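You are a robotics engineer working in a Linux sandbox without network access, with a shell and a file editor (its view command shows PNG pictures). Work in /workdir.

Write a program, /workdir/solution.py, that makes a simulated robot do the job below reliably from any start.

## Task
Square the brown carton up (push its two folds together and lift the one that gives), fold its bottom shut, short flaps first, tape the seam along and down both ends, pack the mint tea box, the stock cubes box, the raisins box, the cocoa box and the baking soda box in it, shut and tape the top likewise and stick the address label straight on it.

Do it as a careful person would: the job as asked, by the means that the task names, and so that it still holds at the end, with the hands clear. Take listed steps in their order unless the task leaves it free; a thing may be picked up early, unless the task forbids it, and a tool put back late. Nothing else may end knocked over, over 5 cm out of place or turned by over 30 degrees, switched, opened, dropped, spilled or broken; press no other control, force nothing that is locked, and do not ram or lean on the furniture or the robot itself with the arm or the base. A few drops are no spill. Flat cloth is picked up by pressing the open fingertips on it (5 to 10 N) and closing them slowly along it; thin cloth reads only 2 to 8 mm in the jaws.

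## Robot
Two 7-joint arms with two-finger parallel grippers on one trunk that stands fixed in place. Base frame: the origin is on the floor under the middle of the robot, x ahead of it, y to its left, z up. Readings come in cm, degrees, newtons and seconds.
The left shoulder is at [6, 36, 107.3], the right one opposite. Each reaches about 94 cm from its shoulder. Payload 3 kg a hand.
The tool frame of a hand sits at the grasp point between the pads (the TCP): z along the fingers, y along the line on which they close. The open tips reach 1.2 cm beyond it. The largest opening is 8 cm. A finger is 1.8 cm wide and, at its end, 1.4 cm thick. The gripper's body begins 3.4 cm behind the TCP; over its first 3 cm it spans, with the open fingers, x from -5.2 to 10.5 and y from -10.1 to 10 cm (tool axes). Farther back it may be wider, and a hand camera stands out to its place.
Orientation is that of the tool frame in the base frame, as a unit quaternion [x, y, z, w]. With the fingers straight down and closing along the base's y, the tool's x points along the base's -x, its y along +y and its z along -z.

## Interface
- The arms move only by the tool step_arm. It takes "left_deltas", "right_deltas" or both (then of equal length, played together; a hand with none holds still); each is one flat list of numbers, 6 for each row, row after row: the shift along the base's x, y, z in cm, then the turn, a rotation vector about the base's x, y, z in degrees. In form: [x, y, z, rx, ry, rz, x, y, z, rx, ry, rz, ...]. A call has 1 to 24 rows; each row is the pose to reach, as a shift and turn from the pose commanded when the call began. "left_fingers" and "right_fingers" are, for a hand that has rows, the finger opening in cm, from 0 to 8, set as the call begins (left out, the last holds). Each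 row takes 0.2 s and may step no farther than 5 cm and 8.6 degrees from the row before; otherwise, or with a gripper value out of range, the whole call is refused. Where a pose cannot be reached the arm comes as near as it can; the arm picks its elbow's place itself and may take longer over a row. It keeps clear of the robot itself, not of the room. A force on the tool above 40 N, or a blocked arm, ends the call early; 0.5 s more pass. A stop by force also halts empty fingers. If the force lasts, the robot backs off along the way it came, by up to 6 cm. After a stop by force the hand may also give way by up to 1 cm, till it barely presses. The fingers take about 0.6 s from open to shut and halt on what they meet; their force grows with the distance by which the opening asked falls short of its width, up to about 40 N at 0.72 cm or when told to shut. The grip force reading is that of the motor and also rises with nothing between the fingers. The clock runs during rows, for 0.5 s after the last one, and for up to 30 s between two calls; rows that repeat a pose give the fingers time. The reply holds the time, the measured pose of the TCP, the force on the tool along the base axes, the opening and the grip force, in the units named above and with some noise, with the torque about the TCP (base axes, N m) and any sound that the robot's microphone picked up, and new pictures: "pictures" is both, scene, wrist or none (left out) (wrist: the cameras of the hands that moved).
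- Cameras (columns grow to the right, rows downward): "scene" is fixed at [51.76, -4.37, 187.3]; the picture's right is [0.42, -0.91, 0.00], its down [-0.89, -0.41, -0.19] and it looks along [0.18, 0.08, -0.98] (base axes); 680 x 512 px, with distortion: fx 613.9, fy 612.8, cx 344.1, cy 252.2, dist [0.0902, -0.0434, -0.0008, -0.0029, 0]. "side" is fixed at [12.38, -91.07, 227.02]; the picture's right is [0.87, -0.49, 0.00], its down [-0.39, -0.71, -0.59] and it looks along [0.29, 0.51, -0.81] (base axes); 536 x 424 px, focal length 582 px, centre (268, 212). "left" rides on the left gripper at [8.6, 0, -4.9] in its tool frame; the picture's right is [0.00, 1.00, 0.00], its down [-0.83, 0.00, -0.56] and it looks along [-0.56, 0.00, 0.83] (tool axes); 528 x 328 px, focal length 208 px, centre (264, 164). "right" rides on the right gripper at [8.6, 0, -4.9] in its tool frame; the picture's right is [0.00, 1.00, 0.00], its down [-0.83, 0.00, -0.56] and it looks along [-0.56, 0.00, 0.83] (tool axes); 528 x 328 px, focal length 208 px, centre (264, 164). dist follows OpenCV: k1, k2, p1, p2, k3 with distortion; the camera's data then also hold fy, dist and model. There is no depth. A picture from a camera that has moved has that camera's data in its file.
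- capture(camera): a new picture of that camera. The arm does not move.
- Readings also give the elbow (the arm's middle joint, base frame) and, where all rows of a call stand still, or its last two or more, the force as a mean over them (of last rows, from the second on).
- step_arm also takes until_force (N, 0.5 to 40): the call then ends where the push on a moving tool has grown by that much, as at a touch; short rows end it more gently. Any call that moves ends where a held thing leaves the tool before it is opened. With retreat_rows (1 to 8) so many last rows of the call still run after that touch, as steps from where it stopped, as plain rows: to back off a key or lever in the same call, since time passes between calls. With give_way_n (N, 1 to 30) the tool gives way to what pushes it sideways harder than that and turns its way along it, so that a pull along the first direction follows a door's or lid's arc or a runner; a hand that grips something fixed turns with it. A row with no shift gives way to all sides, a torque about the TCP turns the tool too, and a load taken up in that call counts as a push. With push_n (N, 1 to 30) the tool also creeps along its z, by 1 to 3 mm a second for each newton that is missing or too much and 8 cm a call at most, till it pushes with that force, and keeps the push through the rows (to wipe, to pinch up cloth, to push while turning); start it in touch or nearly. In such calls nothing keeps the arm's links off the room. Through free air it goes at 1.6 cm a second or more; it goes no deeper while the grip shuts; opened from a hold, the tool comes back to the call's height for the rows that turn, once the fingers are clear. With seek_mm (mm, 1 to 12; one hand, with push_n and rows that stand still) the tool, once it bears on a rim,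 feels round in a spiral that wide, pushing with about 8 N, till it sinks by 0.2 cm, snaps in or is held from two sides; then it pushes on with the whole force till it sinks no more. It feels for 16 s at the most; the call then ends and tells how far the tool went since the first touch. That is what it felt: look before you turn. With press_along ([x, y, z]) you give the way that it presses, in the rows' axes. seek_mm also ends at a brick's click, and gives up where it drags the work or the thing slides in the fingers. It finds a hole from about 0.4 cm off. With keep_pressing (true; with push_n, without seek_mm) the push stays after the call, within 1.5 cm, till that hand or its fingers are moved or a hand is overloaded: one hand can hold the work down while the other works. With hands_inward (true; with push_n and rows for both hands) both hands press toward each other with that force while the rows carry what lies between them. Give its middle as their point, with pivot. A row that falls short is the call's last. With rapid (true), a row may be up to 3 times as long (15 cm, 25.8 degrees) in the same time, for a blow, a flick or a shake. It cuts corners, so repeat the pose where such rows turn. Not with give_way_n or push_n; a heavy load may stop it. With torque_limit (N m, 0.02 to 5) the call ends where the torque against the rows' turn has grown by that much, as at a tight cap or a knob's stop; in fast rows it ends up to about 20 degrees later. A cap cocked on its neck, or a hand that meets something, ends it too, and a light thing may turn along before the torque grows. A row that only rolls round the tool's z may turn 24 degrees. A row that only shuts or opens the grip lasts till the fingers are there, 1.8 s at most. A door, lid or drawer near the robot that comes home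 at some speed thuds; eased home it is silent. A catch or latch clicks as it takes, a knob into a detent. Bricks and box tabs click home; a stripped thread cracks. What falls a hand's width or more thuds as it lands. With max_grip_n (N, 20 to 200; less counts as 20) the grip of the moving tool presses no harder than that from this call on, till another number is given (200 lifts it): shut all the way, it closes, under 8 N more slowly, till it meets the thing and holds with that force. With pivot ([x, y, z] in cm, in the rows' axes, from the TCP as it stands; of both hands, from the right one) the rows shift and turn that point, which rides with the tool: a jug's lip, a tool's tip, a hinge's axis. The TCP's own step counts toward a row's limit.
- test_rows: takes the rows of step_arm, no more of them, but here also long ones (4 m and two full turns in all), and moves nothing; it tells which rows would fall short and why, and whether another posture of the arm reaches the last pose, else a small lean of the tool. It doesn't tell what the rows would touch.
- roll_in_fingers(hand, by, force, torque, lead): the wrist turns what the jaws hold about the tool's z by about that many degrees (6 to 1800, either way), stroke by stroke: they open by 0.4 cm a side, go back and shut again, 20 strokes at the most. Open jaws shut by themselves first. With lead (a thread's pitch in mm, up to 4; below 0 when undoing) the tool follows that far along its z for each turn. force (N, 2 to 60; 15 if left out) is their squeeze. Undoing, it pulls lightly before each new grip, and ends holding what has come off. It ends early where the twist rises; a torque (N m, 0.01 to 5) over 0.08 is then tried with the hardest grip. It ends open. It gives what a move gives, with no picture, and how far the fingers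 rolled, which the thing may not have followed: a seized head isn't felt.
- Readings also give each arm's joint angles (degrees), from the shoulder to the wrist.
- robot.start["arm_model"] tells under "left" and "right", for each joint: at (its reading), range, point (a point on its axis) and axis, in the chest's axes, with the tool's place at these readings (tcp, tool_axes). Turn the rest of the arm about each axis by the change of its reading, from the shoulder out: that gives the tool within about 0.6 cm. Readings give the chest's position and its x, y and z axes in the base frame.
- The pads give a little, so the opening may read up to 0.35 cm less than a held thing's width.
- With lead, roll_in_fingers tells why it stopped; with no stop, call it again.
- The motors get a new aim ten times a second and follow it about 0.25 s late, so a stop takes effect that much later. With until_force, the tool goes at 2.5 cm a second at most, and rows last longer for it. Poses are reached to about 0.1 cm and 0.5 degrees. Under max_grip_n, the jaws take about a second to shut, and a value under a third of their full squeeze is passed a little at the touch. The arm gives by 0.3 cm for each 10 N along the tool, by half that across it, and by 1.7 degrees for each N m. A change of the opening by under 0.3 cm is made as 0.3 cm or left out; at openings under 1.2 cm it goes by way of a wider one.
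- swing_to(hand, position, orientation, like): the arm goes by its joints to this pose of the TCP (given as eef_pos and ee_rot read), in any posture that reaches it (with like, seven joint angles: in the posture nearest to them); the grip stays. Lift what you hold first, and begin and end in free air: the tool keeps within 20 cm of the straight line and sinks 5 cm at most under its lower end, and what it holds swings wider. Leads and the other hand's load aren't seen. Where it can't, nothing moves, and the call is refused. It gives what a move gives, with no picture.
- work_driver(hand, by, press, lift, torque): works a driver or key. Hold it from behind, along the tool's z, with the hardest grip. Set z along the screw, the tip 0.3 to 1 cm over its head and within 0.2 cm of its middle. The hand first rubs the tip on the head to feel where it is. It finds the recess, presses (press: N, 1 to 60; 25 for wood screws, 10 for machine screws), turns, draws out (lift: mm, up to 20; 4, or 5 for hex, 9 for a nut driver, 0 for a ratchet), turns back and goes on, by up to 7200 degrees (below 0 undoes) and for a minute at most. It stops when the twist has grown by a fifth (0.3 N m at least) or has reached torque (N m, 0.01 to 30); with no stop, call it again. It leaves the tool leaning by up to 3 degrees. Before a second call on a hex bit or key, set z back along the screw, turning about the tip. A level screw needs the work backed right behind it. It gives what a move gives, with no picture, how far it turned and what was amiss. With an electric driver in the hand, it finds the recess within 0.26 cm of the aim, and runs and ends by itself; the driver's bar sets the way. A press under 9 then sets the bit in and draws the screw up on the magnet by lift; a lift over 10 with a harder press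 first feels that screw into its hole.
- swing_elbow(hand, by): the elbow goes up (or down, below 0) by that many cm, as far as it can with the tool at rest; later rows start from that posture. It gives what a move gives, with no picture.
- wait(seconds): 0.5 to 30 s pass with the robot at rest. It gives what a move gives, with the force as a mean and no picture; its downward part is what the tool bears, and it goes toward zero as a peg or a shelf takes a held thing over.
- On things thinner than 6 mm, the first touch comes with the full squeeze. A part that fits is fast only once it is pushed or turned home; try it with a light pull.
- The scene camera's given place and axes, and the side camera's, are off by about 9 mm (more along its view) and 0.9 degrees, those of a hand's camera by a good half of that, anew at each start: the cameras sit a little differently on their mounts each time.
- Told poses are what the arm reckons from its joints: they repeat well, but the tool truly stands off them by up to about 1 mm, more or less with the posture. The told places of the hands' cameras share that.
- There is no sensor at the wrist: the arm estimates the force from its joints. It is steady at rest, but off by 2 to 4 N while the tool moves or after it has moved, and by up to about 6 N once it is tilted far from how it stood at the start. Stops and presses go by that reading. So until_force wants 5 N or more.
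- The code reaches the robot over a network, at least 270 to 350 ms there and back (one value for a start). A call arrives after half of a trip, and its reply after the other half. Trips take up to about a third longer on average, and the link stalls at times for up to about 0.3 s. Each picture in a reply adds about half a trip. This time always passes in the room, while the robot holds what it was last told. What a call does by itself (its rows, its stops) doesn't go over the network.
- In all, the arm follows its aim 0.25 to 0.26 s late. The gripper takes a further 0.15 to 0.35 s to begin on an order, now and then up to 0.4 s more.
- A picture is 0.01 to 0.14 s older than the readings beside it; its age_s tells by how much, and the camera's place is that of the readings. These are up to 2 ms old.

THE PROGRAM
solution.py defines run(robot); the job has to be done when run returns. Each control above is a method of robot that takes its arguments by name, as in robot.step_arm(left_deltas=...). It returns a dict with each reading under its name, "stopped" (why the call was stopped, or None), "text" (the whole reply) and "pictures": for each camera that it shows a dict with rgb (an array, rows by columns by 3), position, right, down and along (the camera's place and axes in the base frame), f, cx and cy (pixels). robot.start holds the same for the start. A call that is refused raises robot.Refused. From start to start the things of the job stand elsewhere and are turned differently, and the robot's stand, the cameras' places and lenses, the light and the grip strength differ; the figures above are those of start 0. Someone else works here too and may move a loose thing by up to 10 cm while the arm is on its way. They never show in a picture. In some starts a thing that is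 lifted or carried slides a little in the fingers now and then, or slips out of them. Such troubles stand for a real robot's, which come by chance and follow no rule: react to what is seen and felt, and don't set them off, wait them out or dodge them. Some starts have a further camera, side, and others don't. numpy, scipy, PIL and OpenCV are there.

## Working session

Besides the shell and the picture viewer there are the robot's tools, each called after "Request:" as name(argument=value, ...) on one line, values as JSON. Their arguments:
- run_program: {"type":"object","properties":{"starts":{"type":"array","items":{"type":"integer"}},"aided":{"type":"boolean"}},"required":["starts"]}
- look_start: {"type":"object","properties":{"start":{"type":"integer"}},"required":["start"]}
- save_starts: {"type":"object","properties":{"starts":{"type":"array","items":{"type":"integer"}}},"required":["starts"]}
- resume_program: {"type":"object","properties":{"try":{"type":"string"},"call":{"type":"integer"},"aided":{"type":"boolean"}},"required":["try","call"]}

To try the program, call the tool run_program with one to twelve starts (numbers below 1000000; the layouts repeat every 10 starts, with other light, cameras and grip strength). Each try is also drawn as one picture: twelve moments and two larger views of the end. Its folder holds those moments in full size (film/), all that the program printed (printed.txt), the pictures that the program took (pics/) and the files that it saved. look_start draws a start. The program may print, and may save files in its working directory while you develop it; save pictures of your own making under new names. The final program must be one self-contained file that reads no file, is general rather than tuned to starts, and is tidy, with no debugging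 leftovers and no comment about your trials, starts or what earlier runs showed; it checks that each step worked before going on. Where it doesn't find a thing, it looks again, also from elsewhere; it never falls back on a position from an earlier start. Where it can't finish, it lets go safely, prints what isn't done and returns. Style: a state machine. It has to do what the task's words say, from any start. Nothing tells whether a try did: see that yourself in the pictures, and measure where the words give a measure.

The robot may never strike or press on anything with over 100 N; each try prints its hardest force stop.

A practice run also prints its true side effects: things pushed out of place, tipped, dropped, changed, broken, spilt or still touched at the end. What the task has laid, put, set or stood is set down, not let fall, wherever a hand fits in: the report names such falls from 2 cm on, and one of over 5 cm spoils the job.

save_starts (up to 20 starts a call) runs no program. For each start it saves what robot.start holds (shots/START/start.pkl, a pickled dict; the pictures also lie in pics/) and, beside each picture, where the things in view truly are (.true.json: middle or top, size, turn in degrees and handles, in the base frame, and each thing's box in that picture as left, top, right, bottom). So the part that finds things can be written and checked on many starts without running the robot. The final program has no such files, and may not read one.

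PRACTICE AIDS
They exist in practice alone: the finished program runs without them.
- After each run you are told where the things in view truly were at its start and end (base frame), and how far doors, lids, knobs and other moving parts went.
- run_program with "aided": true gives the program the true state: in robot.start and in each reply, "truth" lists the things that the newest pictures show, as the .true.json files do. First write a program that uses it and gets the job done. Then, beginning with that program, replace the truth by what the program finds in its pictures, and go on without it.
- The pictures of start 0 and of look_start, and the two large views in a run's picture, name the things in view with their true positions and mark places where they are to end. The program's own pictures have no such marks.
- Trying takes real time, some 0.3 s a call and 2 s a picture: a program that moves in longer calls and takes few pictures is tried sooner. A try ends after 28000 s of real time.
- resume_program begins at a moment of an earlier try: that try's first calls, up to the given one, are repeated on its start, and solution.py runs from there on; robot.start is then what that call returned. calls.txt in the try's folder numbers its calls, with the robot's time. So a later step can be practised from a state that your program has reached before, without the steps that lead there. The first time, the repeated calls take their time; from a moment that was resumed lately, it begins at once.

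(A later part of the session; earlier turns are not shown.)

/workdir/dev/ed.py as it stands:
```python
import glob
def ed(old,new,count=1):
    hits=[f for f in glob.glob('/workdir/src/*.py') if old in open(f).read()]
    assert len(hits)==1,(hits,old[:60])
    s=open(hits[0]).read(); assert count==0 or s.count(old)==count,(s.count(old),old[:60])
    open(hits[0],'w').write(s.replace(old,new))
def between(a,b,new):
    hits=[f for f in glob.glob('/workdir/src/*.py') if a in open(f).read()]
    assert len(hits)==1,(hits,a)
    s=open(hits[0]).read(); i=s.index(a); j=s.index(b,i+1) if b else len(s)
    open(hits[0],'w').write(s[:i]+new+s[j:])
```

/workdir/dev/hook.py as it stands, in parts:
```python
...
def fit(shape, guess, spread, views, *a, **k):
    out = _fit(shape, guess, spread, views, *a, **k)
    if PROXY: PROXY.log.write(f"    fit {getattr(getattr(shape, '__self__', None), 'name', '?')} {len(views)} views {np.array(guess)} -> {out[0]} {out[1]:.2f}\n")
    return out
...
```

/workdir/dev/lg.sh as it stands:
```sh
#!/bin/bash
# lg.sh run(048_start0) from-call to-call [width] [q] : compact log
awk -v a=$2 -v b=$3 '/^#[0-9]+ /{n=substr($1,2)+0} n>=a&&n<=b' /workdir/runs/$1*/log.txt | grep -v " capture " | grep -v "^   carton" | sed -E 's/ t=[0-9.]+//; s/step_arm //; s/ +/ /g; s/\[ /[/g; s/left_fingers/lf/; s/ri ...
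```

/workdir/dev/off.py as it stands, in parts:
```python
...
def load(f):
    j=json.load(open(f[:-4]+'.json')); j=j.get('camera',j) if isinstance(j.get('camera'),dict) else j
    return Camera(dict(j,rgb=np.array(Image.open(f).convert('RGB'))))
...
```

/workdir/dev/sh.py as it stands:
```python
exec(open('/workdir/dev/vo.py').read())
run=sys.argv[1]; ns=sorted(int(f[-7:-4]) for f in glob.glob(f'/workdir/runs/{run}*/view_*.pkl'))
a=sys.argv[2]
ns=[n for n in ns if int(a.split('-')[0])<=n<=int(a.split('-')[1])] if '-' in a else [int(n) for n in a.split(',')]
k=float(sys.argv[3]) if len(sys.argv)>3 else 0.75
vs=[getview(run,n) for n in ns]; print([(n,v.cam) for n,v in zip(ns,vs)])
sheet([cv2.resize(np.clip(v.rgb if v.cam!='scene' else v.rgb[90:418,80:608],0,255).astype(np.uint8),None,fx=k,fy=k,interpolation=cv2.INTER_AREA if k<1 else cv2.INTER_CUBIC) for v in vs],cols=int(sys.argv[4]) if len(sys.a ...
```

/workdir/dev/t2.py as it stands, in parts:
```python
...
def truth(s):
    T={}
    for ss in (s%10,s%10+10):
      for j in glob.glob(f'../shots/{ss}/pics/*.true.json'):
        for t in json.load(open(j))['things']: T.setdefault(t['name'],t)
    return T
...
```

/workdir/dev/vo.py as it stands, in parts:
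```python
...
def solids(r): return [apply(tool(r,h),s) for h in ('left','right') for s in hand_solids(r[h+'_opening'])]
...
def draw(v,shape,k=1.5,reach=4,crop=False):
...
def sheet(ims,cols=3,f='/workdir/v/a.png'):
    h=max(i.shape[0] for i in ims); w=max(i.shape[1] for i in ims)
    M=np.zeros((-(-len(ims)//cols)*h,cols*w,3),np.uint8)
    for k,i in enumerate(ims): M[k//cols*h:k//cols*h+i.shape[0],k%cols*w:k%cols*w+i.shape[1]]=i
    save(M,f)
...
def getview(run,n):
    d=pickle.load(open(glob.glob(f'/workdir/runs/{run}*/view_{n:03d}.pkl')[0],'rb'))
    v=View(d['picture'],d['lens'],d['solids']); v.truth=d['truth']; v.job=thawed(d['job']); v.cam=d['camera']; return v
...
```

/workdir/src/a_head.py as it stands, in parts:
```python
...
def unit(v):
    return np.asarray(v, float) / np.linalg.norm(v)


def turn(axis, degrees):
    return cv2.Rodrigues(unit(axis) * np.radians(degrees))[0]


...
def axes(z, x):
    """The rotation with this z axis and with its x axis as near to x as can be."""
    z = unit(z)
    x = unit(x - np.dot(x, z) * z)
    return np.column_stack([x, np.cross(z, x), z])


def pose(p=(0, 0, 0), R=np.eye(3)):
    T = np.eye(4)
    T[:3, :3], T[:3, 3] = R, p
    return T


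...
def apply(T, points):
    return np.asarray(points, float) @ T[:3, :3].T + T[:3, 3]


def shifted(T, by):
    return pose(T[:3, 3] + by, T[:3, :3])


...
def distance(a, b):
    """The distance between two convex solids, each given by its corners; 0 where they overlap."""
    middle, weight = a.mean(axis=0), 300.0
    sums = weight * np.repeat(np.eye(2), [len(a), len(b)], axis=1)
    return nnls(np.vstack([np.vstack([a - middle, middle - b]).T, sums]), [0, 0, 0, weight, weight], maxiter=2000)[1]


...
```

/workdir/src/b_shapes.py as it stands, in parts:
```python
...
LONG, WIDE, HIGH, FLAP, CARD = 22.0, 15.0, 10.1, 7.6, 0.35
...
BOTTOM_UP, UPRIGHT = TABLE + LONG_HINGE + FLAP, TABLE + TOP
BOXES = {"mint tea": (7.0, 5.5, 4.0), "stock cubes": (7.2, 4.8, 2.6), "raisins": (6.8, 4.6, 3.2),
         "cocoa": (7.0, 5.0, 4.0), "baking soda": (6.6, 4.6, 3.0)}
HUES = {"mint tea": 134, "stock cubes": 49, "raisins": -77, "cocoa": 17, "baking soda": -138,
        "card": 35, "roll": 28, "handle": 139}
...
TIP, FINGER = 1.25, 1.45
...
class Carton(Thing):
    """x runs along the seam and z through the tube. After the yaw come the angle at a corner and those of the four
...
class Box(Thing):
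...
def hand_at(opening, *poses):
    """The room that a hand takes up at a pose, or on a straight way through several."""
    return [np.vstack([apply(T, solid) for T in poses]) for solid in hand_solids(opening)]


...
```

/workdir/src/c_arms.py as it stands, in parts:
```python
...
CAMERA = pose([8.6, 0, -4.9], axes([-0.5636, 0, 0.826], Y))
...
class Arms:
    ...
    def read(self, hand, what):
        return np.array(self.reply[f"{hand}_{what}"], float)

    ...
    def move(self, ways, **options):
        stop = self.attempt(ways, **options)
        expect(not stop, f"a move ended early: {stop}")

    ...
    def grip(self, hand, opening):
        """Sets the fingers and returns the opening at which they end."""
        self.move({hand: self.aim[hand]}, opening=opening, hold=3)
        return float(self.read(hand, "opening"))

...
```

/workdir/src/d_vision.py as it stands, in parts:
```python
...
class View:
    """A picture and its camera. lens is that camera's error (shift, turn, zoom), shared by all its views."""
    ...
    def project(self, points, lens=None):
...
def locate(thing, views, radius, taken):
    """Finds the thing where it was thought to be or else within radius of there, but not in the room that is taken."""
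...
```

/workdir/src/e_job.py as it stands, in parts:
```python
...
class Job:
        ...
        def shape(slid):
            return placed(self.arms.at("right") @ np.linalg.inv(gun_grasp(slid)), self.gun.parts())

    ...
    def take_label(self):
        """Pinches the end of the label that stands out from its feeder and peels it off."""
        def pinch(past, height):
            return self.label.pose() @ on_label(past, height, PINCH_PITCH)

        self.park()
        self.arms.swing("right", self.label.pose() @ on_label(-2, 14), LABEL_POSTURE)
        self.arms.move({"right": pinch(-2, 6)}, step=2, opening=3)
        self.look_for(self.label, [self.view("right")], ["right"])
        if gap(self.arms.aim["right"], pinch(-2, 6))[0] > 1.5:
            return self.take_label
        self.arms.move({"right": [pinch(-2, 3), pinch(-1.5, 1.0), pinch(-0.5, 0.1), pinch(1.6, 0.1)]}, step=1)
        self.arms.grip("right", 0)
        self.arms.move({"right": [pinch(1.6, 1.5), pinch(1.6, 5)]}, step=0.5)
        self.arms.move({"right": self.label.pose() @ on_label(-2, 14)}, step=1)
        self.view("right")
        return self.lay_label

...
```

```bash
cd /workdir/dev; ./lg.sh 082 412 432 220 q | sed -E 's/\|l p=[^|]*//; s/hardest.*//'; python3 sh.py 082 412-425 0.9 2
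```

```text
#413 |r p=[54.5 -31.9 114.8] F=[2.6 2.4 4.1] q=[12, 48, -36, 71, 65, 171, 98] 
#414 
#415 |r p=[36.1 -34.0 106.0] F=[1.5 -0.2 0.0] q=[24, -48, -19, 160, -15, 67, 18] 
#416 swing_to hand=left 
#417 swing_to hand=right |r p=[36.0 -34.0 106.] F=[1.3 0.5 4.3] q=[2, -46, 2, 161, 2, 65, 3] 
#418 swing_to hand=right |r p=[52.8 -42.5 96.4] F=[-0.1 -0.2 0.1] q=[3, -3, -21, 162, -29, -23, -76] 
#419 rf=3.0 |r p=[53.1 -42.5 88.6] F=[0.5 0.6 -0.2] q=[0, 10, -18, 155, -41, -17, -65] 
 fit label 1 views [61.4 -42.6 -0.4] -> [59.7 -43.3 5.9] 0.89
== take_label
#421 |r p=[35.9 -34.0 106.0] F=[0.7 -2.5 -0.8] q=[-54, -71, 48, 157, 44, 87, -37] 
#422 swing_to hand=right |r p=[36.0 -34.0 106.] F=[-0.4 -1.3 1.6] q=[2, -46, 2, 161, 1, 66, 3] 
#423 swing_to hand=right |r p=[51.2 -44.3 96.5] F=[1.7 -0.8 0.4] q=[12, -1, -41, 159, -59, -26, -62] 
#424 rf=3.0 |r p=[51.4 -44.2 88.6] F=[-1.5 -0.5 0.7] q=[9, 13, -37, 151, -71, -24, -46] 
 fit label 1 views [59.7 -43.3 5.9] -> [59.7 -43.3 5.8] 0.83
#426 |r p=[55.0 -43.8 82.7] F=[0.0 -0.5 1.0] q=[3, 26, -25, 145, -53, -28, -58] 
#427 rf=0.0 |r p=[55.2 -43.8 83.8] F=[0.3 -0.4 20.3] q=[3, 25, -26, 146, -52, -29, -60] 
#428 |r p=[55.0 -43.9 87.6] F=[1.6 -1.0 -0.5] q=[-7, 16, -18, 144, -70, -20, -45] 
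#429 |r p=[51.3 -44.2 96.5] F=[2.4 2.8 1.3] q=[-4, -1, -25, 158, -60, -26, -61] 
== lay_label
#431 |r p=[51.3 -44.2 96.4] F=[2.5 2.6 1.5] q=[-4, -1, -25, 159, -59, -26, -61] 
#432 |r p=[51.3 -44.2 96.4] F=[2.4 2.7 1.5] q=[-4, -1, -25, 159, -59, -26, -61] 
[(420, 'right'), (425, 'right')]
```

View /workdir/v/a.png

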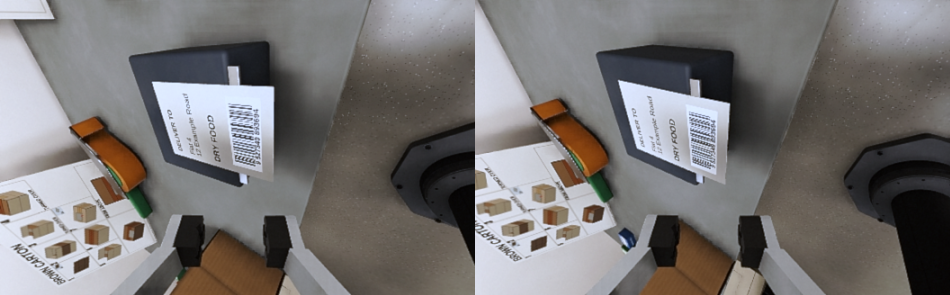

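```bash
cd /workdir/dev; cat > e41.py <<'E'
from ed import *
ed('''pinch(-0.5, 0.1), pinch(1.6, 0.1)]}, step=1)
        self.arms.grip("right", 0)
        self.arms.move({"right": [pinch(1.6, 1.5), pinch(1.6, 5)]}, step=0.5)
''','''pinch(-0.5, 0.1), pinch(1.9, 0.1)]}, step=1)
        self.arms.grip("right", 1.4)
        self.arms.move({"right": pinch(1.9, 0.8)})
        self.arms.grip("right", 0)
        self.arms.move({"right": [pinch(1.9, 2), pinch(1.9, 5)]}, step=0.5)
''')
E
python3 e41.py; ./lg.sh 063_start21 14 19 220 m;  ./lg.sh 063_start21 192 200 220 m; ./lg.sh 063_start28 14 18 220 m; python3 - <<'E'
exec(open('/workdir/dev/vo.py').read())
ims=[]
for r,a in (('063_start21',14),('063_start21',192),('063_start28',14)):
    n=min(k for k in (int(f[-7:-4]) for f in glob.glob(f'/workdir/runs/{r}/view_*.pkl')) if k>a)
    v=getview(r,n); t=v.truth['mint tea box']; print(n,t); b=v.job.boxes[0]
    locate(b,[v],14,[]); print(b.numbers)
    ims.append(draw(v,b.shape(),k=1))
sheet(ims,cols=2)
E
```

```text
 fit carton 9 views [71.5 9.5 0.0 2.0 0.0 0.0 0.0 0.0] -> [70.8 7.9 0.3 2.0 0.0 -0.0 0.0 0.0] 0.92
 fit carton 9 views [70.8 7.9 0.3 2.0 0.0 -0.0 0.0 0.0] -> [70.8 7.9 0.4 2.0 0.0 -0.0 0.0 -0.0] 0.92
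 fit tape gun 1 views [66.0 -25.0 0.] -> [66.0 -25.0 0.] 0.00
 fit tape gun 1 views [61.0 -17.5 -10.0] -> [61.2 -17.8 -6.4] 0.88
 fit tape gun 1 views [64.5 -25.5 30.0] -> [64.5 -25.4 30.2] 0.42
 fit tape gun 1 views [65.5 -18.5 -15.0] -> [65.7 -18.4 -9.1] 0.24
 fit label 1 views [66.0 -38.0 0.] -> [66.0 -38.0 0.] 0.00
 fit label 1 views [74.5 -33.0 0.0] -> [74.2 -33.3 -4.6] 0.96
 fit label 1 views [70.0 -33.0 0.] -> [67.9 -32.8 -4.1] 0.29
 fit label 1 views [79.0 -33.5 -5.0] -> [77.6 -33.5 -4.6] 0.50
 fit mint tea 1 views [72.0 30.0 0.] -> [72.0 30.0 0.] 0.00
 fit mint tea 1 views [82.5 30.0 168.0] -> [82.8 30.1 166.0] 0.81
 fit stock cubes 1 views [72.0 30.0 0.] -> [72.0 30.0 0.] 0.00
 fit stock cubes 1 views [59.5 45.0 120.0] -> [59.4 44.8 113.5] 0.97
 fit raisins 1 views [72.0 30.0 0.] -> [72.0 30.0 0.] 0.00
 fit raisins 1 views [69.0 36.0 168.] -> [68.9 36.0 167.8] 0.80
 fit cocoa 1 views [72.0 30.0 0.] -> [72.0 30.0 0.] 0.00
 fit cocoa 1 views [99.0 13.5 72.0] -> [98.7 13.4 73.7] 0.43
 fit cocoa 1 views [82.0 38.5 0.0] -> [82.1 38.9 -3.8] 0.97
 fit baking soda 1 views [72.0 30.0 0.] -> [72.0 30.0 0.] 0.00
 fit baking soda 1 views [89.0 21.5 132.0] -> [88.8 21.3 131.5] 1.00
== make_room
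#15 lf=8.0 |l p=[82.7 30.1 85.4] F=[-1.4 0.7 1.9] M=[-0.04, -0.14, -0.04] 
 fit mint tea 1 views [82.8 30.1 166.0] -> [83.7 29.9 164.0] 0.83
#17 |l p=[83.7 29.9 80.5] F=[-3.3 0.4 2.4] M=[-0.18, -0.42, 0.08] 
#18 until_force=10 |l p=[83.7 29.9 79.2] F=[-3.8 1.1 3.8] M=[-0.2, -0.35, 0.11] stopped in row 4 TOUCH
!! the fingers do not get round the mint tea box
#19 |l p=[36.1 34.0 106.0] F=[-1.7 0.8 1.8] M=[-0.13, -0.25, 0.08] |r p=[36.0 -34.2 106.0] F=[0.1 2.2 -0.5] M=[-0.15, 0.06, -0.03] 
== make_room
#192 |r p=[35.9 -34.0 106.1] F=[0.0 2.2 0.0] M=[-0.06, 0.07, -0.03] 
== pack
#193 lf=8.0 |l p=[73.9 44.8 85.2] F=[-1.8 0.4 2.1] M=[-0.16, -0.38, 0.23] 
 fit mint tea 1 views [72.8 44.8 90.0] -> [72.4 44.0 90.2] 0.77
#195 |l p=[73.6 44.0 80.4] F=[-1.8 -0.8 3.7] M=[0.04, -0.34, -0.02] 
#196 until_force=10 |l p=[73.7 44.1 79.5] F=[-1.0 -1.8 5.8] M=[0.15, -0.31, 0.05] stopped in row 4 TOUCH
!! the fingers do not get round the mint tea box
#197 |l p=[35.9 34.0 105.8] F=[-1.8 -0.5 2.0] M=[0.03, -0.14, -0.12] |r p=[36.0 -34.0 105.9] F=[-0.6 1.7 0.5] M=[-0.03, 0.09, 0.09] 
== pack
#198 lf=8.0 |l p=[73.5 44.0 85.2] F=[-0.8 -1.6 2.1] M=[0.15, -0.13, 0.07] 
 fit mint tea 1 views [72.4 44.0 90.2] -> [72.5 44.1 89.9] 0.74
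#200 |l p=[73.6 44.1 80.3] F=[-3.1 1.0 4.2] M=[-0.18, -0.38, 0.08] 
 fit carton 9 views [72.0 3.0 0.0 2.0 0.0 0.0 0.0 0.] -> [70.9 2.8 -0.1 1.9 0.0 -0.0 0.0 0.0] 0.90
 fit carton 9 views [70.9 2.8 -0.1 1.9 0.0 -0.0 0.0 0.0] -> [70.9 2.8 -0.1 1.9 0.0 -0.0 0.0 0.0] 0.91
 fit tape gun 1 views [66.0 -25.0 0.] -> [67.9 -22.9 -1.6] 0.71
 fit label 1 views [66.0 -38.0 0.] -> [66.8 -38.8 -16.2] 0.96
 fit mint tea 1 views [72.0 30.0 0.] -> [72.0 30.0 0.] 0.00
 fit mint tea 1 views [67.0 27.5 132.0] -> [67.1 27.4 133.3] 0.79
 fit stock cubes 1 views [72.0 30.0 0.] -> [72.0 30.0 0.] 0.00
 fit stock cubes 1 views [90.5 25.0 84.0] -> [90.4 25.3 81.8] 0.87
 fit raisins 1 views [72.0 30.0 0.] -> [72.0 30.0 0.] 0.00
 fit raisins 1 views [58.5 30.0 96.0] -> [58.2 29.7 96.4] 0.68
 fit raisins 1 views [58.5 25.5 96.0] -> [58.5 25.5 96.0] 0.00
 fit cocoa 1 views [72.0 30.0 0.] -> [72.0 30.0 0.] 0.00
 fit cocoa 1 views [71.5 39.0 36.0] -> [71.7 39.1 37.5] 0.81
 fit cocoa 1 views [99.0 3.0 0.] -> [98.8 2.7 0.5] 0.45
 fit cocoa 1 views [67.0 36.5 24.0] -> [67.0 36.5 24.0] 0.00
 fit baking soda 1 views [72.0 30.0 0.] -> [72.0 30.0 0.] 0.00
 fit baking soda 1 views [55.0 16.0 72.] -> [55.3 16.4 72.6] 1.00
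 fit baking soda 1 views [56.5 20.5 72.0] -> [56.5 20.5 72.0] 0.00
 fit baking soda 1 views [54.0 11.5 84.0] -> [54.0 11.5 84.0] 0.00
== make_room
#15 lf=7.5 |l p=[67.0 27.4 85.5] F=[-0.7 -0.1 0.2] M=[0.18, -0.07, 0.04] 
 fit mint tea 1 views [67.1 27.4 133.3] -> [67.2 27.5 133.9] 0.82
#17 |l p=[67.2 27.5 80.4] F=[0.6 0.7 0.4] M=[-0.01, 0.16, 0.11] 
#18 until_force=10 |l p=[67.3 27.5 79.2] F=[1.0 0.5 2.4] M=[0.21, -0.22, 0.12] stopped in row 5 TOUCH
!! the fingers do not get round the mint tea box
16 {'name': 'mint tea box', 'centre': [83.2, 30.3, 76.0], 'size': [7.0, 5.5, 4.0], 'yaw': 168.0, 'tilt': 0, 'foot_top_z': [74.0, 78.0]}
[ 83.71  29.93 164.04]
194 {'name': 'mint tea box', 'centre': [72.7, 44.7, 76.0], 'size': [7.0, 5.5, 4.0], 'yaw': 90.0, 'tilt': 0, 'foot_top_z': [74.0, 78.0]}
[72.44 44.03 90.15]
16 {'name': 'mint tea box', 'centre': [67.2, 27.9, 76.0], 'size': [7.0, 5.5, 4.0], 'yaw': 135.0, 'tilt': 0, 'foot_top_z': [74.0, 78.0]}
[ 67.24  27.46 133.86]
```

View /workdir/v/a.png

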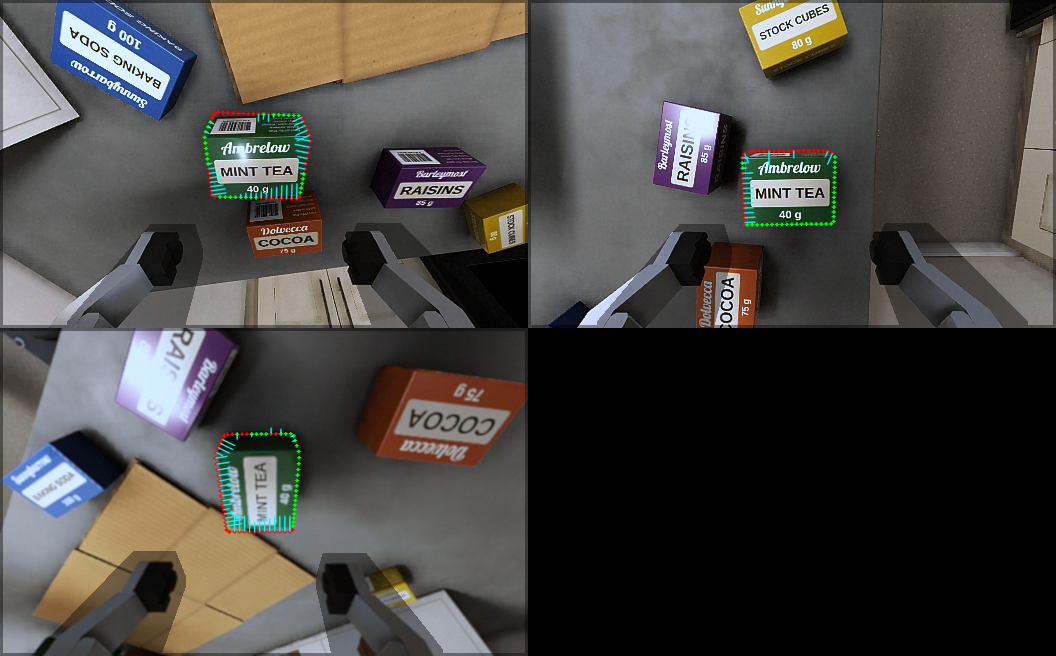

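```bash
cd /workdir/runs; for d in 0[4-8]*; do [ -f $d/log.txt ] && awk -v d=$d '/^== /{s=$2} /left the tool|thud|left the fingers|not in the fingers/{n=$1; t=""; if($0~/thud/)t="thud"; if($0~/left the tool/)t=t"LEFT"; if($0~/^!!/)t="!"; printf "%s %s %s %s; ", d, s, n, t}' $d/log.txt; done; echo; for d in 0[4-8]*; do [ -f $d/log.txt ] && n=$(grep -c "^== pack" $d/log.txt) && [ $n -gt 0 ] && echo -n "$d:$n "; done; cd ../dev; ./lg.sh 063_start23 280 345 200 | grep -i "touch\|fit\|!!\|force" | cut -c1-150 | head -30
```

```text
048_start0 tape #344 thudLEFT; 048_start0 tape !! !; 048_start4 take_gun #126 LEFT; 048_start4 take_gun !! !; 052_start10 return_gun #142 LEFT; 052_start10 return_gun !! !; 052_start10 tape #164 thudLEFT; 052_start10 tape !! !; 052_start12 take_gun #104 LEFT; 052_start12 take_gun !! !; 052_start12 return_gun #156 LEFT; 052_start12 return_gun !! !; 052_start12 return_gun #275 thudLEFT; 052_start12 return_gun !! !; 052_start13 fold_long_flaps #105 thud; 054_start16 tape #119 thudLEFT; 063_start20 tape #114 thud; 063_start20 return_gun #115 thud; 063_start24 tape #162 LEFT; 063_start24 tape !! !; 069_start27  #124 thudLEFT; 070_start27  #112 LEFT; 
042_start1:5 043_start1:2 048_start8:5 052_start15:6 052_start17:5 063_start21:4 063_start23:7 063_start25:5 063_start26:5 063_start28:6 063_start29:7 #283 until_force=7 |l p=[62.4 9.0 78.0] F=[-3.2 2.2 -0.4] stopped in row 17 TOUCH
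 fit stock cubes 1 views [62.8 50.1 50.1] -> [62.8 50.1 50.1] 0.00
 fit stock cubes 1 views [60.3 44.6 50.1] -> [60.7 44.8 57.3] 1.00
 fit stock cubes 1 views [62.8 49.1 62.1] -> [63.0 48.4 57.8] 0.31
 fit stock cubes 1 views [60.7 44.8 57.3] -> [60.7 44.8 57.3] 0.00
 fit stock cubes 1 views [59.7 40.8 57.3] -> [59.8 41.1 56.0] 0.89
 fit stock cubes 1 views [61.7 45.3 69.3] -> [62.1 44.9 63.7] 0.26
 fit stock cubes 1 views [49.2 39.3 213.3] -> [49.2 39.3 213.3] 0.00
 fit stock cubes 1 views [59.8 41.1 56.0] -> [59.7 41.0 55.4] 1.00
#294 until_force=10 |l p=[58.8 41.6 76.4] F=[-2.3 -0.3 -0.7] 
#298 until_force=7 |l p=[61.9 4.8 77.2] F=[-1.0 0.3 -2.6] stopped in row 17 TOUCH
 fit raisins 1 views [88.4 25.8 92.3] -> [88.8 26.0 90.7] 0.77
#305 until_force=10 |l p=[87.7 25.9 76.4] F=[-3.5 0.1 -1.4] the left forearm leant on something, up to 4 N
#311 until_force=7 |l p=[61.8 4.7 80.9] F=[-0.4 -0.6 -1.3] stopped in row 11 TOUCH
 fit cocoa 1 views [69.5 39.6 57.6] -> [69.5 39.8 56.0] 1.00
#317 until_force=10 |l p=[70.4 39.2 77.2] F=[-1.3 0.6 -2.1] 
#321 until_force=7 |l p=[62.3 9.1 81.7] F=[-0.4 -0.8 0.3] stopped in row 19 TOUCH
 fit baking soda 1 views [83.9 48.1 21.8] -> [84.0 48.3 20.6] 1.00
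#328 until_force=10 |l p=[83.6 49.4 76.4] F=[-2.2 -1.9 -2.2] 
#332 until_force=7 |l p=[61.8 4.8 83.9] F=[-0.8 -0.9 -1.3] stopped in row 12 TOUCH
 fit carton 3 views [62.1 6.9 -7.1 92.8 -44.7 -18.7 -44.2 -18.9] -> [61.3 5.5 -7.5 92.7 -44.5 -19.0 -48.2 -18.7] 0.83
 fit carton 1 views [61.3 5.5 -7.5 92.7 -44.5 -19.0 -48.2 -18.7] -> [61.4 5.6 -7.6 92.7 -44.5 -19.0 -48.2 -18.7] 0.98
#342 |l p=[49.8 5.5 82.4] F=[2.3 1.3 -0.7] |r p=[72.8 5.0 85.2] F=[-3.2 -1.0 5.0] stops so far: 1, the hardest at 43 N ; stopped in row 19 (right hand
!! a move ended early: stopped in row 19 (right hand): the force on the tool passed its limit at 43 N (the readings are from after the stop); 
```

```bash
cd /workdir/dev; cat > t19.py <<'E'
exec(open('/workdir/dev/vo.py').read())
C=Carton([0,0,0,90,-44,-18,-44,-18],UPRIGHT)
parts=C.solids(); names=[f'{w}{k}' for k in range(4) for w in 'WFB']
hn=['f','f','body','block','cam','wrist']
for name,below in (('stock cubes',0),('mint tea',0)):
  size=np.array(BOXES[name])
  for tipy in (2.0,2.4,2.8,3.3):
    for lean in (15,20,26,32):
        R=turn(Z,90)@turn(Y,-lean)@axes(-Z,X)
        tips=np.array([0,tipy,74+CARD+below+size[2]-min(1.8,size[2]-1.3)])
        T=pose(tips-TIP*R[:,2],R)
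        H=hand_at(size[1]+2,T,shifted(T,Z*12))
        d=sorted((round(distance(h,p),1),a,b) for h,a in zip(H,hn) for p,b in zip(parts,names) if b[0]!='B')
        print(name,tipy,lean,[x for x in d if x[2][1] in '02'][:2],[x for x in d if x[2][1] in '13'][:1])
E
python3 t19.py | sed 's/np.float64//g'
```

```text
stock cubes 2.0 15 [(0.0, 'cam', 'F2'), (0.0, 'cam', 'W2')] [(0.8, 'body', 'F1')]
stock cubes 2.0 20 [(0.0, 'cam', 'F2'), (0.0, 'cam', 'W2')] [(0.8, 'body', 'F1')]
stock cubes 2.0 26 [(0.0, 'cam', 'F2'), (0.1, 'wrist', 'F0')] [(0.8, 'body', 'F1')]
stock cubes 2.0 32 [(0.0, 'block', 'W0'), (0.0, 'wrist', 'F0')] [(0.8, 'body', 'F1')]
stock cubes 2.4 15 [(0.0, 'cam', 'F2'), (0.4, 'cam', 'W2')] [(0.8, 'body', 'F1')]
stock cubes 2.4 20 [(0.0, 'cam', 'F2'), (0.0, 'cam', 'W2')] [(0.8, 'body', 'F1')]
stock cubes 2.4 26 [(0.0, 'cam', 'F2'), (0.4, 'wrist', 'F0')] [(0.8, 'body', 'F1')]
stock cubes 2.4 32 [(0.0, 'wrist', 'F0'), (0.4, 'block', 'W0')] [(0.8, 'body', 'F1')]
stock cubes 2.8 15 [(0.0, 'cam', 'F2'), (0.8, 'cam', 'W2')] [(0.8, 'body', 'F1')]
stock cubes 2.8 20 [(0.0, 'cam', 'F2'), (0.2, 'cam', 'W2')] [(0.8, 'body', 'F1')]
stock cubes 2.8 26 [(0.0, 'cam', 'F2'), (0.4, 'cam', 'W2')] [(0.8, 'body', 'F1')]
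stock cubes 2.8 32 [(0.0, 'wrist', 'F0'), (0.3, 'wrist', 'W0')] [(0.8, 'body', 'F1')]
stock cubes 3.3 15 [(0.0, 'cam', 'F2'), (1.3, 'cam', 'W2')] [(0.8, 'body', 'F1')]
stock cubes 3.3 20 [(0.0, 'cam', 'F2'), (0.7, 'cam', 'W2')] [(0.8, 'body', 'F1')]
stock cubes 3.3 26 [(0.0, 'cam', 'F2'), (0.3, 'cam', 'W2')] [(0.8, 'body', 'F1')]
stock cubes 3.3 32 [(0.0, 'wrist', 'F0'), (0.0, 'wrist', 'W0')] [(0.8, 'body', 'F1')]
mint tea 2.0 15 [(0.0, 'cam', 'F2'), (0.3, 'cam', 'W2')] [(0.8, 'body', 'F1')]
mint tea 2.0 20 [(0.0, 'cam', 'F2'), (0.7, 'cam', 'W2')] [(0.8, 'body', 'F1')]
mint tea 2.0 26 [(0.6, 'block', 'W0'), (0.6, 'cam', 'F2')] [(0.8, 'body', 'F1')]
mint tea 2.0 32 [(0.0, 'block', 'W0'), (0.0, 'wrist', 'F0')] [(0.8, 'body', 'F1')]
mint tea 2.4 15 [(0.0, 'cam', 'F2'), (0.6, 'cam', 'W2')] [(0.8, 'body', 'F1')]
mint tea 2.4 20 [(0.0, 'cam', 'F2'), (0.7, 'cam', 'W2')] [(0.8, 'body', 'F1')]
mint tea 2.4 26 [(0.3, 'cam', 'F2'), (1.0, 'block', 'W0')] [(0.8, 'body', 'F1')]
mint tea 2.4 32 [(0.0, 'wrist', 'F0'), (0.4, 'block', 'W0')] [(0.8, 'body', 'F1')]
mint tea 2.8 15 [(0.0, 'cam', 'F2'), (1.0, 'cam', 'W2')] [(0.8, 'body', 'F1')]
mint tea 2.8 20 [(0.0, 'cam', 'F2'), (0.7, 'cam', 'W2')] [(0.8, 'body', 'F1')]
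mint tea 2.8 26 [(0.0, 'cam', 'F2'), (1.2, 'cam', 'W2')] [(0.8, 'body', 'F1')]
mint tea 2.8 32 [(0.0, 'wrist', 'F0'), (0.8, 'block', 'W0')] [(0.8, 'body', 'F1')]
mint tea 3.3 15 [(0.0, 'cam', 'F2'), (1.5, 'cam', 'W2')] [(0.8, 'body', 'F1')]
mint tea 3.3 20 [(0.0, 'cam', 'F2'), (1.0, 'cam', 'W2')] [(0.8, 'body', 'F1')]
mint tea 3.3 26 [(0.0, 'cam', 'F2'), (1.2, 'cam', 'W2')] [(0.8, 'body', 'F1')]
mint tea 3.3 32 [(0.2, 'wrist', 'F0'), (0.9, 'cam', 'F2')] [(0.8, 'body', 'F1')]
```

```bash
cd /workdir/dev; cat > t19.py <<'E'
exec(open('/workdir/dev/vo.py').read())
hn=['f','f','body','block','cam','wrist']
for fl in (-44,-52,-58):
  C=Carton([0,0,0,90,fl,-18,fl,-18],UPRIGHT)
  parts=C.solids(); names=[f'{w}{k}' for k in range(4) for w in 'WFB']
  for z in (2.25,3.05):
    res=[]
    for tipy in np.arange(1.8,3.5,0.2):
      for lean in range(20,33,1):
        R=turn(Z,90)@turn(Y,-lean)@axes(-Z,X)
        T=pose(np.array([0,tipy,74+z])-TIP*R[:,2],R)
        H=hand_at(7,T,shifted(T,Z*12))
        d=sorted((round(float(distance(h,p)),2),a,b) for h,a in zip(H,hn) for p,b in zip(parts,names) if b[0]!='B' and b[1] in '02')
        res.append((d[0][0],round(float(tipy),1),lean,d[:3]))
    for r in sorted(res)[::-1][:2]: print(fl,z,*r)
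E
python3 t19.py; ./lg.sh 063_start26 0 500 200 | grep -A45 "== spread_flaps" | grep "fit carton [3]"; grep -h -A3 "== spread" ../runs/063_start26/log.txt | head -2 | cut -c1-100; awk '/== spread_flaps/{on=1} on&&/^   carton/{print FILENAME,$0; on=0}' ../runs/063_start2*/log.txt | cut -c9-220
```

```text
-44 2.25 0.43 2.2 27 [(0.43, 'cam', 'F2'), (0.45, 'wrist', 'F0'), (0.73, 'block', 'W0')]
-44 2.25 0.4 1.8 26 [(0.4, 'wrist', 'F0'), (0.44, 'block', 'W0'), (0.49, 'block', 'F0')]
-44 3.05 0.94 2.8 29 [(0.94, 'wrist', 'F0'), (0.97, 'cam', 'F2'), (1.12, 'block', 'W0')]
-44 3.05 0.9 2.6 28 [(0.9, 'cam', 'F2'), (1.03, 'block', 'W0'), (1.04, 'wrist', 'F0')]
-52 2.25 0.65 3.0 29 [(0.65, 'wrist', 'F0'), (0.68, 'cam', 'F2'), (1.14, 'wrist', 'W0')]
-52 2.25 0.65 2.6 28 [(0.65, 'wrist', 'F0'), (0.73, 'cam', 'F2'), (1.03, 'block', 'W0')]
-52 3.05 1.28 3.0 29 [(1.28, 'wrist', 'F0'), (1.31, 'cam', 'F2'), (1.32, 'block', 'W0')]
-52 3.05 1.26 3.4 30 [(1.26, 'cam', 'F2'), (1.28, 'wrist', 'F0'), (1.62, 'block', 'W0')]
-58 2.25 0.89 2.4 27 [(0.89, 'wrist', 'F0'), (0.91, 'cam', 'F2'), (0.93, 'block', 'W0')]
-58 2.25 0.86 2.8 28 [(0.86, 'wrist', 'F0'), (0.89, 'cam', 'F2'), (1.17, 'cam', 'W2')]
-58 3.05 1.51 3.2 29 [(1.51, 'wrist', 'F0'), (1.52, 'block', 'W0'), (1.55, 'cam', 'F2')]
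-58 3.05 1.44 3.4 29 [(1.44, 'cam', 'F2'), (1.61, 'wrist', 'F0'), (1.72, 'block', 'W0')]
 fit carton 3 views [65.0 -0.6 -7.4 92.3 -46.4 0.7 -46.4 2.1] -> [65.0 -0.7 -7.5 92.1 -43.6 0.7 -44.4 1.7] 0.91
 fit carton 3 views [65.0 -0.7 -7.5 92.1 -43.6 -24.4 -44.4 -24.4] -> [65.0 -0.9 -6.0 92.6 -43.6 -18.2 -44.4 -18.9] 0.88
== spread_flaps
#172 step_arm right_fingers=0.0 left_fingers=0.0 t=385.8 |l n=4 p=[65.6  4.2 97. ] F=[ 0.4  0.6 -2.4
063_start21/log.txt    carton [ 61.4   5.   -5.   92.4 -43.1 -19.8 -44.5 -20. ] {'lbf': 90, 'fbf': 90, 'bw': 93, 'bbf': 90, 'lw': 87, 'btf': -43, 'rw': 87, 'rbf': 92, 'rtf': -20, 'ltf': -20, 'ftf': -44} cpu 1.6
063_start23/log.txt    carton [ 62.1   6.9  -7.1  92.8 -44.7 -18.7 -44.2 -18.9] {'lbf': 90, 'fbf': 90, 'bw': 93, 'bbf': 90, 'lw': 87, 'btf': -45, 'rw': 87, 'rbf': 90, 'ltf': -19, 'ftf': -44, 'rtf': -20} cpu 1.7
063_start25/log.txt    carton [ 63.7  -1.2  -9.7  92.6 -43.5 -19.3 -44.4 -18.3] {'fbf': 90, 'rw': 87, 'lbf': 90, 'rbf': 91, 'bbf': 90, 'bw': 93, 'lw': 87, 'rtf': -20, 'ltf': -19, 'ftf': -44, 'btf': -44} cpu 1.3
063_start26/log.txt    carton [ 65.   -0.9  -6.   92.6 -43.6 -18.2 -44.4 -18.9] {'lbf': 90, 'fbf': 90, 'rbf': 91, 'bbf': 90, 'rw': 87, 'bw': 93, 'lw': 87, 'ltf': -20, 'ftf': -44, 'btf': -43, 'rtf': -19} cpu 1.6
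063_start28/log.txt    carton [ 64.5  -1.1  -4.8  92.2 -44.1 -18.8 -44.  -18.7] {'fbf': 90, 'lbf': 91, 'rw': 87, 'rbf': 90, 'bbf': 90, 'bw': 93, 'lw': 87, 'rtf': -20, 'ltf': -19, 'ftf': -43, 'btf': -44} cpu 1.4
063_start29/log.txt    carton [ 64.3  -0.7 -10.4  89.  -43.4 -19.9 -43.1 -18.1] {'rbf': 91, 'fbf': 90, 'rw': 91, 'lbf': 91, 'bbf': 90, 'bw': 89, 'rtf': -20, 'lw': 91, 'ltf': -19, 'ftf': -43, 'btf': -43} cpu 1.3
```

```bash
cd /workdir/dev; cat > t20.py <<'E'
exec(open('/workdir/dev/vo.py').read())
import os
if not os.path.exists('boxviews.pkl'):
    L=[]
    for f in sorted(glob.glob('/workdir/runs/06[3]*/view_*.pkl')+glob.glob('/workdir/runs/052*/view_*.pkl')):
        d=pickle.load(open(f,'rb'))
        if d['camera']!='left': continue
        p=d['picture']; 
        for n in BOXES:
            t=d['truth'].get(n+' box')
            if t and t['tilt']==0 and abs(t['centre'][2]-74-BOXES[n][2]/2)<0.15:
                v=np.array(t['centre'])-p['position']
                if np.linalg.norm(v)<23 and unit(v)@p['along']>0.9: L.append((f,n,t,dict(picture=p,lens=d['lens'],solids=d['solids'])))
    pickle.dump(L,open('boxviews.pkl','wb'))
L=pickle.load(open('boxviews.pkl','rb'))
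def evaluate(show=False):
    rng=np.random.default_rng(0); E=collections.defaultdict(list); bad=[]
    for f,n,t,d in L:
        v=View(d['picture'],d['lens'],d['solids'])
        tr=np.array([*t['centre'][:2],t['yaw']]); b=Box(n,tr+rng.normal(size=3)*[.4,.4,2])
        x,s=fit(b.shape,b.numbers,b.spread,[v]); e=x-tr; e[:2]=(turn(Z,-tr[2])@[*e[:2],0])[:2]
        E[n].append([*e,s]); b.numbers=x; bad.append((np.hypot(*e[:2]),f[14:],n,e,v,b))
    for n,e in E.items():
        e=np.array(e); print(n.ljust(12),len(e),'rms',np.sqrt((e[:,:3]**2).mean(0)),'max',np.abs(e[:,:3]).max(0),'sup',e[:,3].min().round(2),e[:,3].mean().round(2))
    if show:
        bad.sort(key=lambda r:-r[0]); print([(r[1],r[3]) for r in bad[:8]])
        sheet([draw(r[4],r[5].shape(),k=2,crop=True) for r in bad[:8]],cols=4)
if __name__=='__main__': evaluate(len(sys.argv)>1)
E
python3 t20.py
```

```text
stock cubes  10 rms [0.11 0.14 0.79] max [0.3  0.25 1.58] sup 0.89 0.98
mint tea     25 rms [0.31 0.36 1.29] max [0.67 0.66 3.81] sup 0.51 0.71
cocoa        7 rms [0.2  0.17 0.62] max [0.51 0.33 1.22] sup 0.91 0.97
raisins      11 rms [0.16 0.34 0.78] max [0.26 0.56 1.24] sup 0.3 0.6
baking soda  6 rms [0.1  0.15 1.5 ] max [0.16 0.28 3.2 ] sup 0.78 0.85
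```

```bash
cd /workdir/dev; cat > t21.py <<'E'
__name__='x'
exec(open('/workdir/dev/t20.py').read())
def make(gain,floor,close,slope=1.5):
    def tint(self,name):
        if name not in self.tints:
            turned=self.chroma*(self.light+20)/(self.light+floor)*np.exp(-1j*np.radians(HUES[name]))
            g=gain if name in ('mint tea','raisins','baking soda') else 1
            s=np.clip(g*(turned.real-slope*np.abs(turned.imag)),0,.6).astype(np.float32)
            if close: s=cv2.morphologyEx(s,cv2.MORPH_CLOSE,cv2.getStructuringElement(cv2.MORPH_ELLIPSE,(close,close)))
            self.tints[name]=s
        return self.tints[name]
    View.tint=tint
for a in ((1,20,15),(2,20,0),(2,20,15),(3,20,15),(2,8,15),(2,8,25),(2,8,15,1.0)):
    print(a); make(*a); evaluate()
E
python3 t21.py
```

```text
(1, 20, 15)
stock cubes  10 rms [0.11 0.14 0.92] max [0.28 0.3  1.81] sup 0.89 0.98
mint tea     25 rms [0.3  0.37 1.39] max [0.67 0.7  4.12] sup 0.49 0.71
cocoa        7 rms [0.2  0.17 0.57] max [0.51 0.31 1.31] sup 0.89 0.97
raisins      11 rms [0.14 0.29 0.85] max [0.26 0.42 1.47] sup 0.48 0.63
baking soda  6 rms [0.11 0.16 1.64] max [0.17 0.29 3.68] sup 0.76 0.83
(2, 20, 0)
stock cubes  10 rms [0.11 0.14 0.79] max [0.3  0.25 1.58] sup 0.89 0.98
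mint tea     25 rms [0.31 0.27 1.24] max [0.62 0.57 3.32] sup 0.6 0.84
cocoa        7 rms [0.2  0.17 0.62] max [0.51 0.33 1.22] sup 0.91 0.97
raisins      11 rms [0.08 0.27 0.66] max [0.18 0.56 1.14] sup 0.47 0.76
baking soda  6 rms [0.08 0.12 0.44] max [0.13 0.21 0.7 ] sup 0.86 0.94
(2, 20, 15)
stock cubes  10 rms [0.11 0.14 0.92] max [0.28 0.3  1.81] sup 0.89 0.98
mint tea     25 rms [0.31 0.26 1.28] max [0.62 0.57 2.71] sup 0.6 0.82
cocoa        7 rms [0.2  0.17 0.57] max [0.51 0.31 1.31] sup 0.89 0.97
raisins      11 rms [0.08 0.23 0.66] max [0.18 0.36 1.19] sup 0.68 0.8
baking soda  6 rms [0.08 0.13 0.49] max [0.11 0.22 0.85] sup 0.86 0.94
(3, 20, 15)
stock cubes  10 rms [0.11 0.14 0.92] max [0.28 0.3  1.81] sup 0.89 0.98
mint tea     25 rms [0.31 0.23 0.79] max [0.6  0.57 2.15] sup 0.65 0.87
cocoa        7 rms [0.2  0.17 0.57] max [0.51 0.31 1.31] sup 0.89 0.97
raisins      11 rms [0.08 0.23 0.51] max [0.18 0.37 0.89] sup 0.73 0.87
baking soda  6 rms [0.09 0.09 0.47] max [0.15 0.19 0.9 ] sup 0.86 0.96
(2, 8, 15)
stock cubes  10 rms [0.12 0.13 0.76] max [0.3  0.28 1.42] sup 0.89 0.98
mint tea     25 rms [0.31 0.24 0.94] max [0.61 0.58 2.37] sup 0.65 0.86
cocoa        7 rms [0.21 0.18 0.47] max [0.51 0.36 1.12] sup 0.87 0.97
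raisins      11 rms [0.08 0.23 0.64] max [0.18 0.36 1.12] sup 0.73 0.83
baking soda  6 rms [0.08 0.11 0.38] max [0.12 0.21 0.79] sup 0.86 0.95
(2, 8, 25)
stock cubes  10 rms [0.12 0.13 0.78] max [0.31 0.29 1.42] sup 0.91 0.97
mint tea     25 rms [0.31 0.25 0.77] max [0.64 0.64 2.38] sup 0.65 0.86
cocoa        7 rms [0.21 0.19 0.44] max [0.52 0.4  1.03] sup 0.88 0.97
raisins      11 rms [0.08 0.23 0.54] max [0.18 0.36 0.85] sup 0.72 0.83
baking soda  6 rms [0.07 0.12 0.47] max [0.11 0.21 0.82] sup 0.86 0.94
(2, 8, 15, 1.0)
stock cubes  10 rms [0.12 0.13 0.72] max [0.31 0.27 1.3 ] sup 0.93 0.99
mint tea     25 rms [0.29 0.24 0.77] max [0.6  0.6  2.14] sup 0.65 0.88
cocoa        7 rms [0.21 0.18 0.45] max [0.51 0.36 1.09] sup 0.89 0.97
raisins      11 rms [0.08 0.23 0.55] max [0.18 0.36 0.94] sup 0.72 0.84
baking soda  6 rms [0.08 0.1  0.38] max [0.12 0.21 0.74] sup 0.86 0.95
```

```bash
cd /workdir/dev; sed -i 's/^for a in .*/for a in ((3,20,15),):/; s/evaluate()/evaluate(True)/' t21.py; sed -i 's/bad.sort(key=lambda r:-r\[0\]);/bad.sort(key=lambda r:-r[0]); bad=[r for k,r in enumerate(bad) if (r[1][:11],r[2]) not in [(q[1][:11],q[2]) for q in bad[:k]]];/' t20.py; python3 t21.py | tail -1; python3 -c "
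import pickle,glob,numpy as np
np.set_printoptions(precision=2,suppress=True)
for s in range(20,30):
    d=pickle.load(open(f'/workdir/runs/063_start{s}/state_014_make_room.pkl','rb'))[2][2]['lenses']; print(s,d['left'],d['right'])"
```

```text
[('063_start21/view_204.pkl', array([-0.6 ,  0.28,  0.18])), ('063_start21/view_016.pkl', array([-0.51,  0.31,  0.42])), ('052_start17/view_216.pkl', array([-0.  , -0.54,  0.53])), ('063_start28/view_021.pkl', array([-0.31,  0.34, -0.14])), ('052_start15/view_355.pkl', array([ 0.07, -0.38,  0.26])), ('063_start21/view_209.pkl', array([0.04, 0.37, 0.6 ])), ('063_start23/view_287.pkl', array([-0.28, -0.22, -0.3 ])), ('052_start12/view_016.pkl', array([-0.12, -0.3 , -0.96]))]
20 [ 0.37 -0.09 -0.15 -0.43  0.36  0.12  0.  ] [-0.02  0.49  0.05 -0.24  0.84  0.37  0.  ]
21 [-0.71 -0.2  -0.14 -0.09  0.79  0.07  0.  ] [-0.02 -0.04 -0.06 -0.11  0.07 -0.63  0.  ]
22 [-0.17 -0.47  0.62  0.53 -0.27  0.62  0.  ] [ 0.06 -0.23  0.47  0.16 -0.22  0.42  0.  ]
23 [ 0.19  0.17  0.99 -0.28 -0.    0.48  0.  ] [-0.08 -0.02  0.33 -0.01 -0.24 -0.03  0.  ]
24 [ 0.58  0.03  0.26 -0.45 -0.46  0.26  0.  ] [ 0.11  0.19  0.27 -0.47 -0.03  0.35  0.  ]
25 [ 0.12 -0.24  1.49 -0.16  0.2  -0.08  0.  ] [-0.02  0.21 -0.88  0.49 -0.3  -0.43  0.  ]
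26 [ 0.23  0.09 -0.67 -0.28  0.28  0.1   0.  ] [ 0.25 -0.23 -0.04  0.42  0.52  0.45  0.  ]
27 [-0.19 -0.18 -0.35  0.13 -0.1  -0.47  0.  ] [ 0.21  0.03  0.48 -0.21  0.13  0.05  0.  ]
28 [ 0.66 -0.27 -0.37 -0.24 -0.33 -0.36  0.  ] [-0.09  0.25 -0.47 -0.28 -0.17 -0.07  0.  ]
29 [ 0.14 -0.38  0.01 -0.51 -0.44  0.48 -0.  ] [ 0.19 -0.25  0.39 -0.31 -0.29 -0.13  0.  ]
```

View /workdir/v/a.png

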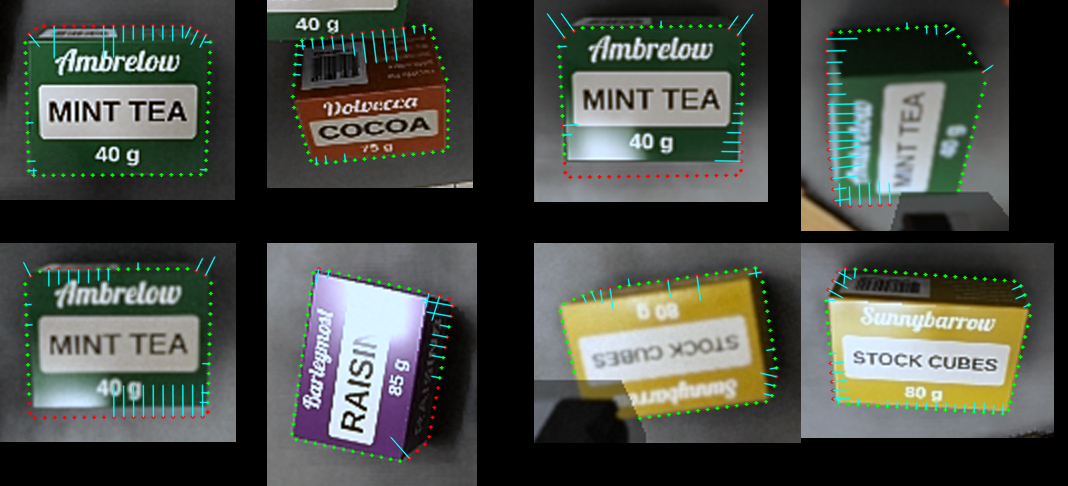

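```bash
cd /workdir/dev; cat > t22.py <<'E'
exec(open('/workdir/dev/vo.py').read())
ims=[]
for s in (21,24,28,20):
    vs=[getview(f'063_start{s}',n) for n in (4,7,10,13)]
    view, pads = vs[0], apply(np.linalg.inv(CAMERA), [0.5, 0, 0.3])
    column, row = view.project(apply(view.told, pads))
    light = np.max([cv2.GaussianBlur(other.light, (0, 0), 1) for other in vs], axis=0)
    darkest, middle = light[int(row) - 25:int(row) + 25].min(axis=0), int(column)
    limit = (darkest.min() + np.median(darkest[middle - 50:middle + 50])) / 2
    inner = [middle + 0.5 + side * (50 + np.argmax(darkest[middle + 50 * side::side] < limit)) for side in (-1, 1)]
    print(s,column,row,limit,inner,pads)
    im=np.clip(np.dstack([light]*3)*1.5,0,255).astype(np.uint8)
    for x in inner: im[int(row)-25:int(row)+25,int(x)]=(255,0,0)
    ims.append(cv2.resize(im[200:310,140:390],None,fx=2,fy=2))
sheet(ims,cols=2)
E
python3 t22.py
```

```text
21 264.0 252.2644768384129 51.833916 [np.float64(213.5), np.float64(343.5)] [0.   3.76 8.86]
24 264.0 252.2644768384128 69.70677 [np.float64(166.5), np.float64(336.5)] [0.   3.76 8.86]
28 263.99999999999994 252.26447683841292 66.16561 [np.float64(170.5), np.float64(328.5)] [0.   3.76 8.86]
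20 264.0 252.26447683841286 49.590282 [np.float64(173.5), np.float64(335.5)] [0.   3.76 8.86]
```

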